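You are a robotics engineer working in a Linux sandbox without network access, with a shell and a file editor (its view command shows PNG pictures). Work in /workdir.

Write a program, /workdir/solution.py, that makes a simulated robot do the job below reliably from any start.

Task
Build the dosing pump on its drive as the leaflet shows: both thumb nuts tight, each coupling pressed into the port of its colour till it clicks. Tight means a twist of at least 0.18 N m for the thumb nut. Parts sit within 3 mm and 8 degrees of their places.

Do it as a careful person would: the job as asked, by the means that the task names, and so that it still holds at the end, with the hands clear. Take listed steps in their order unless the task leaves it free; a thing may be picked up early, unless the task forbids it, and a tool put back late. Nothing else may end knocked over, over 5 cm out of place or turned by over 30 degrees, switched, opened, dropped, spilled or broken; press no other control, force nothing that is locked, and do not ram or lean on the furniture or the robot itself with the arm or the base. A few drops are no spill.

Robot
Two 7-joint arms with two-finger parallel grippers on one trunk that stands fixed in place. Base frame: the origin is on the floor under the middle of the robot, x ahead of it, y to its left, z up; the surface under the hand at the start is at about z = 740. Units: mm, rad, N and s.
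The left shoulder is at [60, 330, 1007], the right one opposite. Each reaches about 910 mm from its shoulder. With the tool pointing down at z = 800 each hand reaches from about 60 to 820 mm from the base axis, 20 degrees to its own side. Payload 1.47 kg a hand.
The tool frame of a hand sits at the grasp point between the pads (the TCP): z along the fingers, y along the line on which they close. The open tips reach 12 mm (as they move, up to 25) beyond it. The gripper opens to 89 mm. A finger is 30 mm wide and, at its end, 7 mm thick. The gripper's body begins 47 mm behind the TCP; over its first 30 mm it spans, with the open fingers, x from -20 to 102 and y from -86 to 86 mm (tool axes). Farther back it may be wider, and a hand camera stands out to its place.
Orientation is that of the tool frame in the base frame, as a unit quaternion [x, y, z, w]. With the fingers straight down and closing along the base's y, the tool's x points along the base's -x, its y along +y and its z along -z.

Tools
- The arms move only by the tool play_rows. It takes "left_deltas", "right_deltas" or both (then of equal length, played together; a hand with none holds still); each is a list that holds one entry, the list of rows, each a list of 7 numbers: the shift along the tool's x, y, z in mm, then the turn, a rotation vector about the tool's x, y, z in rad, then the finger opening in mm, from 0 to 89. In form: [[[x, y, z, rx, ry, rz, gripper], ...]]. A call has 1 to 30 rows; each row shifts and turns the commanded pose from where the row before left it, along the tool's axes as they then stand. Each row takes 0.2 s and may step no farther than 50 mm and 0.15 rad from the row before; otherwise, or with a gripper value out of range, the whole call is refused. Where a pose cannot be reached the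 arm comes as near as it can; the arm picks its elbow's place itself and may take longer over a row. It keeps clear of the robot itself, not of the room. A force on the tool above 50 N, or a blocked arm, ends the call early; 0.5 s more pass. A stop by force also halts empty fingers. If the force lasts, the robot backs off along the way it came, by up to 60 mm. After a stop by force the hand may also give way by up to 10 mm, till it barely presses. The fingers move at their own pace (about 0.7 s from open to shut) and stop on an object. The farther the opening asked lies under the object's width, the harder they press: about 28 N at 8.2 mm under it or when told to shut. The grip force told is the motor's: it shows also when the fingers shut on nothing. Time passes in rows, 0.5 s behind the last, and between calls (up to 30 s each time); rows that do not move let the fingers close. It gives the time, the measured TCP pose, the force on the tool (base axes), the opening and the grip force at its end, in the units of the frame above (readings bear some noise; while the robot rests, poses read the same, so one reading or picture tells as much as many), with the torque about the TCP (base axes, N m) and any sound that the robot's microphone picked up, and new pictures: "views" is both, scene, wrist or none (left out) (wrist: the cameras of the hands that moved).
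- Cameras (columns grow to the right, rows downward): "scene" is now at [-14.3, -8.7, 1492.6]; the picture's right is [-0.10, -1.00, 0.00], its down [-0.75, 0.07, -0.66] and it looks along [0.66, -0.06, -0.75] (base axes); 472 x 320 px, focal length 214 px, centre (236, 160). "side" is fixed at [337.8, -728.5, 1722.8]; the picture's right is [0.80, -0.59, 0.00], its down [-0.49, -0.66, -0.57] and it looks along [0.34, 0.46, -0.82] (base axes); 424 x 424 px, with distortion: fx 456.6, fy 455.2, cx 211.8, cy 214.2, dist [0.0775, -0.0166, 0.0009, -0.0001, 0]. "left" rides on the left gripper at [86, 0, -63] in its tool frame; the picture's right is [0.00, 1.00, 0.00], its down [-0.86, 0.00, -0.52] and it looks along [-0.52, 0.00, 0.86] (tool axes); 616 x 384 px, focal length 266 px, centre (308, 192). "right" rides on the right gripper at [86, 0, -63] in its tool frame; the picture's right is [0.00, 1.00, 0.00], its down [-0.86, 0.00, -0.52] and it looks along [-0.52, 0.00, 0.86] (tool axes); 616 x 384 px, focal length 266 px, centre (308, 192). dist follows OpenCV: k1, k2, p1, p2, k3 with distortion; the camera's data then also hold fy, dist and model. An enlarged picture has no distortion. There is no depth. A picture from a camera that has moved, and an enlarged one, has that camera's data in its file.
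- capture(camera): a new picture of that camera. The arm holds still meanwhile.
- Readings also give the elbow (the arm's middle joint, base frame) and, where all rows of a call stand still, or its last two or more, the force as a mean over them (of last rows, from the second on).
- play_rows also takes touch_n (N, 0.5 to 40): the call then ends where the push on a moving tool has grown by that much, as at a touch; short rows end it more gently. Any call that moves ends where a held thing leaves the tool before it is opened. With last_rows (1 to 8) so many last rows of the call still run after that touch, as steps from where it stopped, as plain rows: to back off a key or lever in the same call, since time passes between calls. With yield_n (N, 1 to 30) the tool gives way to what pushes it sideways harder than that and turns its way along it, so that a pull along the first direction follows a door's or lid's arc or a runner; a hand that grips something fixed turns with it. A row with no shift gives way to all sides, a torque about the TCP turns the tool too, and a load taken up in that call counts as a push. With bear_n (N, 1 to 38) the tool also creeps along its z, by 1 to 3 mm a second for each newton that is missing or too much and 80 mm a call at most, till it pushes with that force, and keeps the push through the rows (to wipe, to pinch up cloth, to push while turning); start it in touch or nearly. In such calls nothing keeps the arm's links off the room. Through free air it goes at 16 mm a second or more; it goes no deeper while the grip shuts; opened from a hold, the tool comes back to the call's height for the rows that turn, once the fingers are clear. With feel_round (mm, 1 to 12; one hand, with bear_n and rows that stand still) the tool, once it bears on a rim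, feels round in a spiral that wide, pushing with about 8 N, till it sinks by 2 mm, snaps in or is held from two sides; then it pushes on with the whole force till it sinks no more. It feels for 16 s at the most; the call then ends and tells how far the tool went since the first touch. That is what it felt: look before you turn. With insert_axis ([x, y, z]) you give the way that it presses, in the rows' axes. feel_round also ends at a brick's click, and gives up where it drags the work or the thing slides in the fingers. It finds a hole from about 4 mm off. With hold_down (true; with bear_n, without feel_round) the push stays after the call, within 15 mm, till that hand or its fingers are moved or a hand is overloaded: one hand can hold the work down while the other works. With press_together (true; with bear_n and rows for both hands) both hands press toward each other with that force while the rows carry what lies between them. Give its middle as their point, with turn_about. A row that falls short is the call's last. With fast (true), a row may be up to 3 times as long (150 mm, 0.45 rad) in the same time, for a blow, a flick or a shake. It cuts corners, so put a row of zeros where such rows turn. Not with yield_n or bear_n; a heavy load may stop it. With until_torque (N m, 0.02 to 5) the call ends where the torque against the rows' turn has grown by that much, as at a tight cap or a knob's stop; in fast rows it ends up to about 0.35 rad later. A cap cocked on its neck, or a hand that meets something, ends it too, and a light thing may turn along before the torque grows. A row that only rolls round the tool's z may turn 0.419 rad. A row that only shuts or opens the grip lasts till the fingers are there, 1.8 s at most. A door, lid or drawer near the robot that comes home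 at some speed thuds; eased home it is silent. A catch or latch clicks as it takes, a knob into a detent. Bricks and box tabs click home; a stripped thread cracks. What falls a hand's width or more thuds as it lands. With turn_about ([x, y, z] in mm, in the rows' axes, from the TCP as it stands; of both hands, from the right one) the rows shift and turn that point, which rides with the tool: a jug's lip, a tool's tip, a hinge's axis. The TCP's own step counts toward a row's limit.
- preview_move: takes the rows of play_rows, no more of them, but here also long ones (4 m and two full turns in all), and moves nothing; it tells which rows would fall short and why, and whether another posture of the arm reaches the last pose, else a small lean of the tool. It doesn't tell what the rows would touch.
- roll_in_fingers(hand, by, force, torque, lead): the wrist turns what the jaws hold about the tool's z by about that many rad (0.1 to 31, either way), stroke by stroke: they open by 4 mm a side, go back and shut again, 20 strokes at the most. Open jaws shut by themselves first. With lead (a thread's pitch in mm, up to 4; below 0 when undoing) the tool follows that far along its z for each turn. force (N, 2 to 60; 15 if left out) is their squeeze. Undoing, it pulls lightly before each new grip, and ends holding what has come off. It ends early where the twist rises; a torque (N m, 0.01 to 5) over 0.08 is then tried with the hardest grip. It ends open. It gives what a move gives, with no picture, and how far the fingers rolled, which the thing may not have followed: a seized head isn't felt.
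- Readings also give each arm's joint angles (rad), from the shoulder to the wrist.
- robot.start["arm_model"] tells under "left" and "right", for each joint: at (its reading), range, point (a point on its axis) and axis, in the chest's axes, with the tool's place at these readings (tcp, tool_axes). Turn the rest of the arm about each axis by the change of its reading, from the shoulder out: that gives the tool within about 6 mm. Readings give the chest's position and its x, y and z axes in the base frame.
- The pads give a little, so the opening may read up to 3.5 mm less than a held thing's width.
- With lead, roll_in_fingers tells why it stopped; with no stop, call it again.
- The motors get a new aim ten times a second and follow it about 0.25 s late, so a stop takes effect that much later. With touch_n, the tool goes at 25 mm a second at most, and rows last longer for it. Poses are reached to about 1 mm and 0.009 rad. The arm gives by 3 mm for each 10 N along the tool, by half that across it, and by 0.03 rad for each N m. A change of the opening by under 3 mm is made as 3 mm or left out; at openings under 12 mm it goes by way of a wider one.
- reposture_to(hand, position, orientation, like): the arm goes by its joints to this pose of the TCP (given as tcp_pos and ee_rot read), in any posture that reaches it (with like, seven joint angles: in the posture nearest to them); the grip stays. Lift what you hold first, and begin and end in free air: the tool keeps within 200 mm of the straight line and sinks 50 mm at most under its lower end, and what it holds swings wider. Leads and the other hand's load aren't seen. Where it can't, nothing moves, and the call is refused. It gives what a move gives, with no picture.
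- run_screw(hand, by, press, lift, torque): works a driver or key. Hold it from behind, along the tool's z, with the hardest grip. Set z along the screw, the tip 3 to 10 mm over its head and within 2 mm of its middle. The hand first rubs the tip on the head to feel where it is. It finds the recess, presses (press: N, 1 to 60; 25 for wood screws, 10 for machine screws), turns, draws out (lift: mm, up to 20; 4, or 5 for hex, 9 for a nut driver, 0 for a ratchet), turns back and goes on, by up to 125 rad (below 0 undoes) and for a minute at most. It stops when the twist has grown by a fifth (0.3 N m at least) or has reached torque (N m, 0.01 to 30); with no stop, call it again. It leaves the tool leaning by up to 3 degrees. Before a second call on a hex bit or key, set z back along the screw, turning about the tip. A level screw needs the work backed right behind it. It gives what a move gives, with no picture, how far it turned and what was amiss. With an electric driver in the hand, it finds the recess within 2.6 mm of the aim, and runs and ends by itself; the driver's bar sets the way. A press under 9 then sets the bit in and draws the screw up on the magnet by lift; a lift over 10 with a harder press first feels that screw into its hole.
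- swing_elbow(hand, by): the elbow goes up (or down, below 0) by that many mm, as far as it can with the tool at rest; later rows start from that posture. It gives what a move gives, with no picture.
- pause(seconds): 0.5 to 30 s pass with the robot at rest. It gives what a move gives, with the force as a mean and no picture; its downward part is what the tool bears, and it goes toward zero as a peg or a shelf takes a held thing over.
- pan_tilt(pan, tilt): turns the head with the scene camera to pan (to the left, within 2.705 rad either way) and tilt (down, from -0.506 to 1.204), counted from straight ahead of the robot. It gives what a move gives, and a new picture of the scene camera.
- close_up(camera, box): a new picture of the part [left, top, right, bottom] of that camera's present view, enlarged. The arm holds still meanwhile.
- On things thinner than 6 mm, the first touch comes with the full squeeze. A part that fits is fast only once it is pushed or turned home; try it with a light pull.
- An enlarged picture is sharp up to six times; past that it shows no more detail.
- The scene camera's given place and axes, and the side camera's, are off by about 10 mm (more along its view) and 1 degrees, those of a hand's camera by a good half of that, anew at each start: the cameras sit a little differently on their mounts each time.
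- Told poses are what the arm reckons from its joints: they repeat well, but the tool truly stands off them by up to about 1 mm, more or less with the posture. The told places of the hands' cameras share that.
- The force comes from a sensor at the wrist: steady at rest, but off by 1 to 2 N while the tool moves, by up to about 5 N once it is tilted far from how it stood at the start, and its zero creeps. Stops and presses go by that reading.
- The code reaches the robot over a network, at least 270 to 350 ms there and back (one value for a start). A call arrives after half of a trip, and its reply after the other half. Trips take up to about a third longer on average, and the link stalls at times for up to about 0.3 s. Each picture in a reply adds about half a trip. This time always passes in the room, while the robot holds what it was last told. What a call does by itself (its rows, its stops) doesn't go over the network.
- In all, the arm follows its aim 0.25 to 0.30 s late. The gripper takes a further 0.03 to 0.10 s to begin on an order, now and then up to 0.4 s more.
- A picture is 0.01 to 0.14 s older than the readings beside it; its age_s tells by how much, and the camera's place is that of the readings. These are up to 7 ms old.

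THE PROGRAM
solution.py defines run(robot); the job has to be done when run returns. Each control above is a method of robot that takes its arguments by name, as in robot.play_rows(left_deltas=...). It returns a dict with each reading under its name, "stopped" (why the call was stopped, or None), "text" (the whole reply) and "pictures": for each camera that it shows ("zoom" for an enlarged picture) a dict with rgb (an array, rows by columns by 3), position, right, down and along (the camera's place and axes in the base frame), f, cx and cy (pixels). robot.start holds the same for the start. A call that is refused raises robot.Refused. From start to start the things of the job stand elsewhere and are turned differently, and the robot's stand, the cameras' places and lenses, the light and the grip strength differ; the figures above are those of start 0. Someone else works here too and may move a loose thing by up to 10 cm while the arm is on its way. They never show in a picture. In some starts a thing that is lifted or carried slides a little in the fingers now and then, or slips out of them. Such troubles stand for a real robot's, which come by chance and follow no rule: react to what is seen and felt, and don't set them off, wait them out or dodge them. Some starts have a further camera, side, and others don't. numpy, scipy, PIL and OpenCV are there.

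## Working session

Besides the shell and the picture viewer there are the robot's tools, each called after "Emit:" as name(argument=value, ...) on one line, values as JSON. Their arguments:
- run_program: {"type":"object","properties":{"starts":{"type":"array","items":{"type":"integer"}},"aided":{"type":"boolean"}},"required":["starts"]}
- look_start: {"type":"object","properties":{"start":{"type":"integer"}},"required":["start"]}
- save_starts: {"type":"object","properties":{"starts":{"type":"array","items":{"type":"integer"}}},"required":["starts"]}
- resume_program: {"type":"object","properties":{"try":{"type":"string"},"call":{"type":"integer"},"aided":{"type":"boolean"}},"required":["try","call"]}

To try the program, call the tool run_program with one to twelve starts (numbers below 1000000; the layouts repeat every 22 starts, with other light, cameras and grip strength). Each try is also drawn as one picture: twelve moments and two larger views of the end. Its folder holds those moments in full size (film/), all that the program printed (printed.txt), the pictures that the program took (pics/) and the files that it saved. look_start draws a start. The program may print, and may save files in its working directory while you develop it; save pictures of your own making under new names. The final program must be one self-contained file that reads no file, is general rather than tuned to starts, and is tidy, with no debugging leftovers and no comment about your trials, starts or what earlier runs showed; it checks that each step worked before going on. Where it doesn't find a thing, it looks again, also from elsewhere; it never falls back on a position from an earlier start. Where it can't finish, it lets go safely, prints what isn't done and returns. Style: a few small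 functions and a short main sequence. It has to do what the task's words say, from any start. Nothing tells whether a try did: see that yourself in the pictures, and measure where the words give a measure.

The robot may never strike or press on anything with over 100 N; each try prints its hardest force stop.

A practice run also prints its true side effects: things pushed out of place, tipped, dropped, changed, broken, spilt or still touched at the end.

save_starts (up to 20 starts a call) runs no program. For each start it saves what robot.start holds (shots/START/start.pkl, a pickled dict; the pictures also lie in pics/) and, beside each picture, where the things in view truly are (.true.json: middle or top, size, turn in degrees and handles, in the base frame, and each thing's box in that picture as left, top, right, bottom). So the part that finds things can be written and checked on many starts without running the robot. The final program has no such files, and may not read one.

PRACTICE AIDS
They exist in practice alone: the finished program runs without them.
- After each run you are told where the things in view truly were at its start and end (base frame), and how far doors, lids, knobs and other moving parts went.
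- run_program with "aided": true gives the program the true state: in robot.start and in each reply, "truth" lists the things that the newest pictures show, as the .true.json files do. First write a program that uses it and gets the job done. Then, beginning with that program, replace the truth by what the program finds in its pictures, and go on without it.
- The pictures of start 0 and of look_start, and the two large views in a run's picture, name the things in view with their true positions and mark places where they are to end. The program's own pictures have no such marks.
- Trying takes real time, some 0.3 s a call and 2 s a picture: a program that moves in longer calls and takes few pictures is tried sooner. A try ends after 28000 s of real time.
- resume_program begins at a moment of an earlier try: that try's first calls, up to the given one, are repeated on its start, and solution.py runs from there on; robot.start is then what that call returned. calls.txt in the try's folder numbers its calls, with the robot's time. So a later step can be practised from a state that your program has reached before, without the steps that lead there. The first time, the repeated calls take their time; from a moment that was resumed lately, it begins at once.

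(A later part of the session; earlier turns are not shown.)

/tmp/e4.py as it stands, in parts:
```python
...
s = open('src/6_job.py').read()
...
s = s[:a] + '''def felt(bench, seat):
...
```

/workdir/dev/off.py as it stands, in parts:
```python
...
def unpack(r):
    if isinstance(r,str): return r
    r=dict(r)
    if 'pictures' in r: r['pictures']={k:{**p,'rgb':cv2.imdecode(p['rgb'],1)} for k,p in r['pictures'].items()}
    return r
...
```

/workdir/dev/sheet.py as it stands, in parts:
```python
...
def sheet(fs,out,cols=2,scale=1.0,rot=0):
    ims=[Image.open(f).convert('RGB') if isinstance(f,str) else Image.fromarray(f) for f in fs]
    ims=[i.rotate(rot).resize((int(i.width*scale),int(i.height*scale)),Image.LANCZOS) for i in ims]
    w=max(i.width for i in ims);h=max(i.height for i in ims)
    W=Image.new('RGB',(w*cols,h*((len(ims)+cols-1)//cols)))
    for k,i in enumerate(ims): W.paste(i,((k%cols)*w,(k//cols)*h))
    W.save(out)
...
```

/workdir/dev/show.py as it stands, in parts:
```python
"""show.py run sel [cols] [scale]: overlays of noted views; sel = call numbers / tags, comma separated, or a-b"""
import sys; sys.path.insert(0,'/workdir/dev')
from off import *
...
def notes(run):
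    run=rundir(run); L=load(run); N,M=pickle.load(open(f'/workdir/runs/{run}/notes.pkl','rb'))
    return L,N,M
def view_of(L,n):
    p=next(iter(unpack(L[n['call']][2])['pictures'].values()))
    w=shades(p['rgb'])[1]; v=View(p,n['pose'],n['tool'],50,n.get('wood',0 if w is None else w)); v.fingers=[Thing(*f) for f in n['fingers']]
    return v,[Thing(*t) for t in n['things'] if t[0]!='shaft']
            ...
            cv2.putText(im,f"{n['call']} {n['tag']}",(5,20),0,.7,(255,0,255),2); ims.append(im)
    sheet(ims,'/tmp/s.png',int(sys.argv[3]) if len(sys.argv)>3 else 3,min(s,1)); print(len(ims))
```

Emit:
run_program(starts=[70,141,142,143,144,145,146,147,148,153])

```text
start 70: the program ran to its end; ended at 1191 s after 367 calls; force stops 0; side effects: none; picture: runs/071_start70/film.png
truly, at the start (base frame, mm): pump rotor middle [477.0, -13.0, 753.0], turned 27.0 degrees; pump roller middle [819.0, 377.0, 748.0], turned 33.0 degrees; pump roller middle [496.0, 161.0, 748.0], turned -128.0 degrees; pump roller middle [748.0, 353.0, 748.0], turned -127.0 degrees; pump roller middle [773.0, 90.0, 748.0], turned -51.0 degrees; rotor plate middle [805.0, -8.0, 750.0], turned 113.0 degrees; pump housing middle [600.0, -149.0, 753.0], turned -14.0 degrees; tube cassette middle [613.0, -411.0, 752.0], turned -134.0 degrees; pump cover middle [756.0, -214.0, 750.0], turned -85.0 degrees; thumb nut middle [697.0, 327.0, 749.0], turned -168.0 degrees; thumb nut middle [676.0, 242.0, 749.0], turned 10.0 degrees; inlet coupling middle [763.0, 131.0, 748.0], turned -106.0 degrees; outlet coupling middle [626.0, 348.0, 748.0], turned -65.0 degrees
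truly, at the end (base frame, mm): pump rotor middle [660.0, -9.0, 808.0], turned 0.0 degrees; pump roller middle [676.0, -25.0, 807.0], turned -15.0 degrees; pump roller middle [676.0, 7.0, 807.0], turned -136.0 degrees; pump roller middle [643.0, 7.0, 807.0], turned -109.0 degrees; pump roller middle [644.0, -26.0, 807.0], turned -141.0 degrees; rotor plate middle [660.0, -10.0, 826.0], turned 90.0 degrees; pump housing middle [666.0, -10.0, 808.0], turned -90.0 degrees; tube cassette middle [645.0, -11.0, 807.0], turned -91.0 degrees; pump cover middle [665.0, -10.0, 832.0], turned -90.0 degrees; thumb nut middle [660.0, 48.0, 835.0], turned 164.0 degrees; thumb nut middle [660.0, -68.0, 835.0], turned -14.0 degrees; inlet coupling middle [601.0, 20.0, 828.0], turned -96.0 degrees; outlet coupling middle [601.0, -40.0, 828.0], turned -150.0 degrees; coupling holder middle [770.0, 270.0, 751.0], turned -90.0 degrees
calls 368 cpu 145

start 141: the program ran to its end; ended at 1304 s after 428 calls; force stops 0; side effects: none; picture: runs/071_start141/film.png
truly, at the start (base frame, mm): pump rotor middle [704.0, 54.0, 753.0], turned 146.0 degrees; pump roller middle [600.0, -90.0, 748.0], turned 111.0 degrees; pump roller middle [761.0, 328.0, 748.0], turned 147.0 degrees; pump roller middle [517.0, 126.0, 748.0], turned -179.0 degrees; pump roller middle [520.0, -11.0, 748.0], turned 108.0 degrees; rotor plate middle [684.0, 207.0, 750.0], turned 37.0 degrees; pump housing middle [603.0, -302.0, 753.0], turned -179.0 degrees; tube cassette middle [604.0, -450.0, 752.0], turned 126.0 degrees; pump cover middle [761.0, -342.0, 750.0], turned -99.0 degrees; thumb nut middle [522.0, -64.0, 749.0], turned -46.0 degrees; thumb nut middle [815.0, -38.0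, 749.0], turned -26.0 degrees; inlet coupling middle [572.0, 133.0, 748.0], turned -170.0 degrees; outlet coupling middle [632.0, 7.0, 748.0], turned 128.0 degrees
truly, at the end (base frame, mm): pump rotor middle [710.0, -110.0, 808.0], turned -179.0 degrees; pump roller middle [694.0, -126.0, 807.0], turned 173.0 degrees; pump roller middle [726.0, -125.0, 807.0], turned 151.0 degrees; pump roller middle [725.0, -94.0, 807.0], turned -148.0 degrees; pump roller middle [693.0, -94.0, 807.0], turned 46.0 degrees; rotor plate middle [710.0, -109.0, 826.0], turned 1.0 degrees; pump housing middle [715.0, -110.0, 808.0], turned -90.0 degrees; tube cassette middle [696.0, -110.0, 807.0], turned -90.0 degrees; pump cover middle [716.0, -109.0, 832.0], turned -90.0 degrees; thumb nut middle [710.0, -52.0, 835.0], turned -90.0 degrees; thumb nut middle [710.0, -168.0, 835.0], turned -51.0 degrees; inlet coupling middle [652.0, -80.0, 828.0], turned 154.0 degrees; outlet coupling middle [652.0, -140.0, 828.0], turned -171.0 degrees
plate, try 1: the plate slipped out of the fingers
outlet coupling, try 1: the outlet coupling slipped out of the fingers
calls 429 cpu 239

start 142: the program ran to its end; ended at 1275 s after 405 calls; force stops 1, the hardest at 50 N; side effects: none; picture: runs/071_start142/film.png
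truly, at the start (base frame, mm): pump rotor middle [769.0, 301.0, 753.0], turned -67.0 degrees; pump roller middle [563.0, 102.0, 748.0], turned 53.0 degrees; pump roller middle [446.0, -20.0, 748.0], turned 156.0 degrees; pump roller middle [477.0, 83.0, 748.0], turned -85.0 degrees; pump roller middle [510.0, -117.0, 748.0], turned -160.0 degrees; rotor plate middle [578.0, 392.0, 750.0], turned -17.0 degrees; pump housing middle [397.0, -221.0, 753.0], turned -5.0 degrees; tube cassette middle [609.0, -526.0, 752.0], turned -7.0 degrees; pump cover middle [682.0, -348.0, 750.0], turned -87.0 degrees; thumb nut middle [645.0, 192.0, 749.0], turned -80.0 degrees; thumb nut middle [585.0, 205.0, 749.0], turned -151.0 degrees; inlet coupling middle [736.0, -86.0, 748.0], turned -5.0 degrees; outlet coupling middle [676.0, 338.0, 748.0], turned 113.0 degrees
truly, at the end (base frame, mm): pump rotor middle [610.0, -110.0, 808.0], turned -90.0 degrees; pump roller middle [594.0, -126.0, 807.0], turned 141.0 degrees; pump roller middle [595.0, -94.0, 807.0], turned 169.0 degrees; pump roller middle [627.0, -94.0, 807.0], turned -101.0 degrees; pump roller middle [627.0, -126.0, 807.0], turned -13.0 degrees; rotor plate middle [611.0, -110.0, 826.0], turned 0.0 degrees; pump housing middle [616.0, -110.0, 808.0], turned -90.0 degrees; tube cassette middle [597.0, -109.0, 807.0], turned -90.0 degrees; pump cover middle [616.0, -109.0, 832.0], turned -90.0 degrees; thumb nut middle [610.0, -168.0, 835.0], turned -153.0 degrees; thumb nut middle [610.0, -52.0, 835.0], turned -162.0 degrees; inlet coupling middle [553.0, -79.0, 829.0], turned -112.0 degrees; outlet coupling middle [553.0, -139.0, 828.0], turned -144.0 degrees; coupling holder middle [720.0, 170.0, 751.0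], turned -90.0 degrees
roller, try 1: the roller is not where it was
calls 406 cpu 175

start 143: the program ran to its end; ended at 1287 s after 412 calls; force stops 0; side effects: none; picture: runs/071_start143/film.png
truly, at the start (base frame, mm): pump rotor middle [791.0, 292.0, 753.0], turned -2.0 degrees; pump roller middle [526.0, 7.0, 748.0], turned -145.0 degrees; pump roller middle [539.0, 207.0, 748.0], turned -51.0 degrees; pump roller middle [652.0, 357.0, 748.0], turned 8.0 degrees; pump roller middle [586.0, 19.0, 748.0], turned -35.0 degrees; rotor plate middle [720.0, -55.0, 750.0], turned 14.0 degrees; pump housing middle [434.0, -217.0, 753.0], turned -82.0 degrees; tube cassette middle [569.0, -443.0, 752.0], turned 92.0 degrees; pump cover middle [647.0, -274.0, 750.0], turned -148.0 degrees; thumb nut middle [616.0, 92.0, 749.0], turned 175.0 degrees; thumb nut middle [676.0, 63.0, 749.0], turned 150.0 degrees; inlet coupling middle [720.0, 76.0, 748.0], turned -136.0 degrees; outlet coupling middle [542.0, 155.0, 748.0], turned -180.0 degrees; coupling holder middle [720.0, 170.0, 751.0], turned -90.0 degrees
truly, at the end (base frame, mm): pump rotor middle [610.0, -110.0, 808.0], turned -1.0 degrees; pump roller middle [593.0, -126.0, 807.0], turned -163.0 degrees; pump roller middle [626.0, -94.0, 807.0], turned -70.0 degrees; rotor plate middle [610.0, -110.0, 826.0], turned 0.0 degrees; pump housing middle [615.0, -110.0, 808.0], turned -90.0 degrees; tube cassette middle [596.0, -111.0, 807.0], turned -90.0 degrees; pump cover middle [616.0, -110.0, 832.0], turned -90.0 degrees; thumb nut middle [610.0, -168.0, 835.0], turned 157.0 degrees; thumb nut middle [610.0, -52.0, 835.0], turned 140.0 degrees; inlet coupling middle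 [553.0, -80.0, 828.0], turned -117.0 degrees; outlet coupling middle [552.0, -141.0, 828.0], turned 176.0 degrees; coupling holder middle [720.0, 170.0, 751.0], turned -90.0 degrees
inlet coupling, try 1: the inlet coupling slipped out of the fingers
calls 413 cpu 176

start 144: the program ran to its end; ended at 1096 s after 341 calls; force stops 1, the hardest at 50 N; side effects: none; picture: runs/071_start144/film.png
truly, at the start (base frame, mm): pump rotor middle [389.0, 97.0, 753.0], turned -24.0 degrees; pump roller middle [437.0, -169.0, 748.0], turned 54.0 degrees; pump roller middle [619.0, -27.0, 748.0], turned 91.0 degrees; pump roller middle [702.0, -137.0, 748.0], turned -168.0 degrees; pump roller middle [448.0, -212.0, 748.0], turned 162.0 degrees; rotor plate middle [717.0, -191.0, 750.0], turned -84.0 degrees; pump housing middle [444.0, -390.0, 753.0], turned 49.0 degrees; tube cassette middle [651.0, -643.0, 752.0], turned -135.0 degrees; pump cover middle [721.0, -429.0, 750.0], turned -85.0 degrees; thumb nut middle [725.0, 194.0, 749.0], turned 34.0 degrees; thumb nut middle [751.0, -86.0, 749.0], turned 43.0 degrees; inlet coupling middle [690.0, 265.0, 748.0], turned 148.0 degrees; outlet coupling middle [618.0, 124.0, 748.0], turned 147.0 degrees; coupling holder middle [720.0, 70.0, 751.0], turned -90.0 degrees
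truly, at the end (base frame, mm): pump rotor middle [610.0, -210.0, 808.0], turned -2.0 degrees; pump roller middle [626.0, -226.0, 807.0], turned -21.0 degrees; pump roller middle [626.0, -194.0, 807.0], turned 90.0 degrees; pump roller middle [593.0, -225.0, 807.0], turned 175.0 degrees; rotor plate middle [610.0, -209.0, 826.0], turned -91.0 degrees; pump housing middle [616.0, -209.0, 808.0], turned -90.0 degrees; tube cassette middle [595.0, -210.0, 807.0], turned -90.0 degrees; pump cover middle [616.0, -209.0, 832.0], turned -90.0 degrees; thumb nut middle [610.0, -268.0, 835.0], turned 66.0 degrees; thumb nut middle [610.0, -152.0, 835.0], turned -33.0 degrees; inlet coupling middle [551.0, -180.0, 829.0], turned -165.0 degrees; outlet coupling middle [551.0, -240.0, 828.0], turned -180.0 degrees
calls 342 cpu 148

start 145: the program ran to its end; ended at 1210 s after 370 calls; force stops 1, the hardest at 50 N; side effects: none; picture: runs/071_start145/film.png
truly, at the start (base frame, mm): pump rotor middle [398.0, -88.0, 753.0], turned -9.0 degrees; pump roller middle [509.0, 208.0, 748.0], turned 136.0 degrees; pump roller middle [546.0, -122.0, 748.0], turned 12.0 degrees; pump roller middle [625.0, 6.0, 748.0], turned -104.0 degrees; pump roller middle [780.0, 174.0, 748.0], turned -68.0 degrees; rotor plate middle [709.0, -6.0, 750.0], turned -109.0 degrees; pump housing middle [512.0, -291.0, 753.0], turned -31.0 degrees; tube cassette middle [744.0, -577.0, 752.0], turned -146.0 degrees; pump cover middle [739.0, -340.0, 750.0], turned 118.0 degrees; thumb nut middle [518.0, 118.0, 749.0], turned 103.0 degrees; thumb nut middle [740.0, 270.0, 749.0], turned 156.0 degrees; inlet coupling middle [787.0, 75.0, 748.0], turned 3.0 degrees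; outlet coupling middle [651.0, 181.0, 748.0], turned 16.0 degrees; coupling holder middle [727.0, 90.0, 751.0], turned -58.0 degrees
truly, at the end (base frame, mm): pump rotor middle [660.0, -159.0, 808.0], turned 0.0 degrees; pump roller middle [644.0, -176.0, 807.0], turned -103.0 degrees; pump roller middle [644.0, -144.0, 807.0], turned -32.0 degrees; pump roller middle [677.0, -143.0, 807.0], turned -107.0 degrees; pump roller middle [677.0, -176.0, 807.0], turned -67.0 degrees; rotor plate middle [660.0, -160.0, 826.0], turned -90.0 degrees; pump housing middle [665.0, -160.0, 808.0], turned -90.0 degrees; tube cassette middle [646.0, -161.0, 807.0], turned -90.0 degrees; pump cover middle [665.0, -159.0, 832.0], turned -89.0 degrees; thumb nut middle [660.0, -102.0, 835.0], turned 82.0 degrees; thumb nut middle [660.0, -218.0, 835.0], turned 66.0 degrees; inlet coupling middle [602.0, -131.0, 828.0], turned 161.0 degrees; outlet coupling middle [602.0, -191.0, 828.0], turned -164.0 degrees
calls 371 cpu 163

start 146: the program ran to its end; ended at 1312 s after 406 calls; force stops 1, the hardest at 50 N; side effects: none; picture: runs/071_start146/film.png
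truly, at the start (base frame, mm): pump rotor middle [827.0, 289.0, 753.0], turned -117.0 degrees; pump roller middle [462.0, -65.0, 748.0], turned -101.0 degrees; pump roller middle [699.0, 55.0, 748.0], turned 102.0 degrees; pump roller middle [741.0, -151.0, 748.0], turned -148.0 degrees; pump roller middle [643.0, 93.0, 748.0], turned -46.0 degrees; rotor plate middle [636.0, 200.0, 750.0], turned -38.0 degrees; pump housing middle [395.0, -184.0, 753.0], turned 18.0 degrees; tube cassette middle [523.0, -560.0, 752.0], turned 125.0 degrees; pump cover middle [677.0, -372.0, 750.0], turned 133.0 degrees; thumb nut middle [624.0, 48.0, 749.0], turned 29.0 degrees; thumb nut middle [542.0, 38.0, 749.0], turned 67.0 degrees; inlet coupling middle [745.0, 113.0, 748.0], turned -110.0 degrees; outlet coupling middle [534.0, 124.0, 748.0], turned -89.0 degrees; coupling holder middle [714.0, 155.0, 751.0], turned -94.0 degrees
truly, at the end (base frame, mm): pump rotor middle [610.0, -110.0, 808.0], turned 179.0 degrees; pump roller middle [627.0, -94.0, 807.0], turned -102.0 degrees; pump roller middle [594.0, -126.0, 807.0], turned -4.0 degrees; pump roller middle [626.0, -126.0, 807.0], turned 151.0 degrees; pump roller middle [594.0, -94.0, 807.0], turned -31.0 degrees; rotor plate middle [611.0, -110.0, 826.0], turned -91.0 degrees; pump housing middle [616.0, -109.0, 808.0], turned -90.0 degrees; tube cassette middle [597.0, -109.0, 807.0], turned -90.0 degrees; pump cover middle [616.0, -109.0, 832.0], turned -90.0 degrees; thumb nut middle [610.0, -168.0, 835.0], turned 23.0 degrees; thumb nut middle [610.0, -52.0, 835.0], turned 74.0 degrees; inlet coupling middle [553.0, -79.0, 828.0], turned 154.0 degrees; outlet coupling middle [553.0, -139.0, 828.0], turned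 150.0 degrees
cover, try 1: the cover slipped out of the fingers
calls 407 cpu 220

start 147: the program ran to its end; ended at 1220 s after 384 calls; force stops 0; side effects: none; picture: runs/071_start147/film.png
truly, at the start (base frame, mm): pump rotor middle [438.0, 160.0, 753.0], turned 32.0 degrees; pump roller middle [671.0, 265.0, 748.0], turned 49.0 degrees; pump roller middle [862.0, 178.0, 748.0], turned 45.0 degrees; pump roller middle [677.0, 150.0, 748.0], turned -160.0 degrees; rotor plate middle [644.0, 88.0, 750.0], turned -72.0 degrees; pump housing middle [542.0, -256.0, 753.0], turned 142.0 degrees; tube cassette middle [747.0, -558.0, 752.0], turned -80.0 degrees; pump cover middle [726.0, -365.0, 750.0], turned -85.0 degrees; thumb nut middle [584.0, 85.0, 749.0], turned -107.0 degrees; thumb nut middle [582.0, 149.0, 749.0], turned -12.0 degrees; inlet coupling middle [734.0, 64.0, 748.0], turned -142.0 degrees; outlet coupling middle [724.0, 235.0, 748.0], turned 108.0 degrees
truly, at the end (base frame, mm): pump rotor middle [660.0, -110.0, 808.0], turned 0.0 degrees; pump roller middle [644.0, -126.0, 807.0], turned 91.0 degrees; pump roller middle [676.0, -126.0, 807.0], turned 15.0 degrees; pump roller middle [644.0, -93.0, 807.0], turned -173.0 degrees; rotor plate middle [660.0, -110.0, 826.0], turned -90.0 degrees; pump housing middle [666.0, -109.0, 808.0], turned -90.0 degrees; tube cassette middle [645.0, -110.0, 807.0], turned -90.0 degrees; pump cover middle [666.0, -110.0, 832.0], turned -90.0 degrees; thumb nut middle [660.0, -52.0, 835.0], turned -111.0 degrees; thumb nut middle [660.0, -168.0, 835.0], turned -35.0 degrees; inlet coupling middle [601.0, -79.0, 828.0], turned -143.0 degrees; outlet coupling middle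 [601.0, -139.0, 828.0], turned -165.0 degrees
cover, try 1: the cover slipped out of the fingers
calls 385 cpu 207

start 148: the program ran to its end; ended at 1183 s after 371 calls; force stops 1, the hardest at 50 N; side effects: none; picture: runs/071_start148/film.png
truly, at the start (base frame, mm): pump rotor middle [613.0, 118.0, 753.0], turned 152.0 degrees; pump roller middle [634.0, 224.0, 748.0], turned 117.0 degrees; pump roller middle [477.0, 207.0, 748.0], turned 87.0 degrees; pump roller middle [745.0, -86.0, 748.0], turned -87.0 degrees; pump roller middle [640.0, 17.0, 748.0], turned -123.0 degrees; rotor plate middle [823.0, 181.0, 750.0], turned 59.0 degrees; pump housing middle [421.0, -253.0, 753.0], turned 23.0 degrees; tube cassette middle [570.0, -531.0, 752.0], turned 156.0 degrees; pump cover middle [680.0, -287.0, 750.0], turned -161.0 degrees; thumb nut middle [636.0, 380.0, 749.0], turned -146.0 degrees; thumb nut middle [417.0, 51.0, 749.0], turned -71.0 degrees; inlet coupling middle [712.0, 300.0, 748.0], turned -4.0 degrees; outlet coupling middle [589.0, 371.0, 748.0], turned 99.0 degrees
truly, at the end (base frame, mm): pump rotor middle [610.0, -110.0, 808.0], turned -178.0 degrees; pump roller middle [594.0, -94.0, 807.0], turned 103.0 degrees; pump roller middle [626.0, -94.0, 807.0], turned 89.0 degrees; pump roller middle [627.0, -125.0, 807.0], turned -177.0 degrees; pump roller middle [595.0, -126.0, 807.0], turned 178.0 degrees; rotor plate middle [610.0, -110.0, 826.0], turned 2.0 degrees; pump housing middle [615.0, -111.0, 808.0], turned -90.0 degrees; tube cassette middle [596.0, -111.0, 807.0], turned -89.0 degrees; pump cover middle [615.0, -110.0, 832.0], turned -90.0 degrees; thumb nut middle [610.0, -168.0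, 835.0], turned -144.0 degrees; thumb nut middle [610.0, -52.0, 835.0], turned -113.0 degrees; inlet coupling middle [552.0, -81.0, 829.0], turned -164.0 degrees; outlet coupling middle [552.0, -141.0, 828.0], turned -149.0 degrees; coupling holder middle [720.0, 170.0, 751.0], turned -90.0 degrees
nut, try 1: the nut slipped out of the fingers
calls 372 cpu 145

start 153: the program ran to its end; ended at 1214 s after 387 calls; force stops 0; side effects: none; picture: runs/071_start153/film.png
truly, at the start (base frame, mm): pump rotor middle [689.0, -331.0, 753.0], turned -159.0 degrees; pump roller middle [602.0, 221.0, 748.0], turned -109.0 degrees; pump roller middle [421.0, -46.0, 748.0], turned 35.0 degrees; pump roller middle [715.0, -211.0, 748.0], turned 90.0 degrees; pump roller middle [482.0, 167.0, 748.0], turned -119.0 degrees; rotor plate middle [511.0, -63.0, 750.0], turned -120.0 degrees; pump housing middle [443.0, -362.0, 753.0], turned 109.0 degrees; tube cassette middle [456.0, -609.0, 752.0], turned 82.0 degrees; pump cover middle [691.0, -531.0, 750.0], turned 29.0 degrees; thumb nut middle [789.0, 133.0, 749.0], turned 55.0 degrees; thumb nut middle [553.0, 40.0, 749.0], turned 161.0 degrees; inlet coupling middle [832.0, 70.0, 748.0], turned 52.0 degrees; outlet coupling middle [684.0, 220.0, 748.0], turned -135.0 degrees
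truly, at the end (base frame, mm): pump rotor middle [610.0, -210.0, 808.0], turned -90.0 degrees; pump roller middle [626.0, -226.0, 807.0], turned 161.0 degrees; pump roller middle [594.0, -226.0, 807.0], turned 51.0 degrees; pump roller middle [594.0, -194.0, 807.0], turned 42.0 degrees; pump roller middle [626.0, -193.0, 807.0], turned -135.0 degrees; rotor plate middle [610.0, -210.0, 826.0], turned -180.0 degrees; pump housing middle [615.0, -210.0, 808.0], turned -91.0 degrees; tube cassette middle [596.0, -211.0, 807.0], turned -90.0 degrees; pump cover middle [616.0, -209.0, 832.0], turned -90.0 degrees; thumb nut middle [610.0, -268.0, 835.0], turned 6.0 degrees; thumb nut middle [610.0, -152.0, 835.0], turned 152.0 degrees; inlet coupling middle [552.0, -181.0, 828.0], turned 140.0 degrees; outlet coupling middle [552.0, -241.0, 828.0], turned -165.0 degrees; leaflet middle [901.0, -301.0, 873.0], turned -90.0 degrees
calls 388 cpu 143
```

```bash
cd /workdir && cat > /tmp/rollers.py <<'E'
import sys,re; sys.path.append('/workdir/dev')
from show import *
ims=[]
for r in sys.argv[1:]:
    L,N,M=notes(r)
    c=[m['call'] for m in M if m['step']==4][0]
    n=[n for n in N if n['tag']=='after' and n['call']<=c][-2]
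    p=next(iter(unpack(L[n['call']][2])['pictures'].values()))['rgb'].copy()
    cv2.putText(p,f"{r} {n['call']}",(5,20),0,.7,(255,0,255),2); ims.append(p)
    c=[m['call'] for m in M if m['step']==7][0]
    n=[n for n in N if n['tag']=='after' and n['call']<=c][-1]
    p=next(iter(unpack(L[n['call']][2])['pictures'].values()))['rgb'].copy()
    cv2.putText(p,f"{r} {n['call']}",(5,20),0,.7,(255,0,255),2); ims.append(p)
sheet(ims[::2]+ims[1::2],'/tmp/s.png',len(ims)//2,0.7)
E
OMP_NUM_THREADS=1 python3 /tmp/rollers.py 071_143 071_144 071_147
```

```text
(no output)
```

View /tmp/s.png

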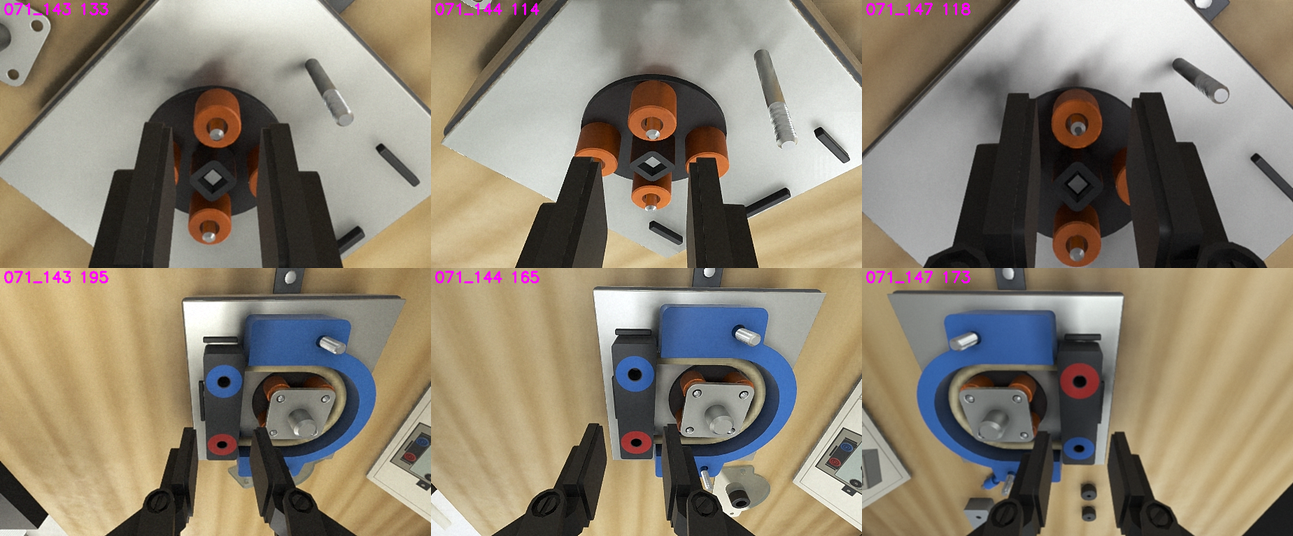

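```bash
cd /workdir && grep -n 'roller \[.*direct\|plate \[.*direct' runs/071_start147/dev.txt | cut -c1-100; OMP_NUM_THREADS=1 python3 dev/show.py 071_147 96-112 4 0.5
```

```text
29:[51] roller [766.59 -92.28 747.36] right cost 2.04 width 18 lean 15.00 direct
44:[67] roller [675.05 149.27 747.48] left cost 1.74 width 18 lean 10.00 direct
59:[85] roller [669.7  264.23 747.51] left cost 6.33 width 18 lean 10.00 direct
74:[101] roller [860.05 176.98 747.23] left cost 6.30 width 18 lean 25.00 direct
89:[119] plate [642.75  87.31 750.08] right cost 1.25 width 16 lean 10.02 direct
9
```

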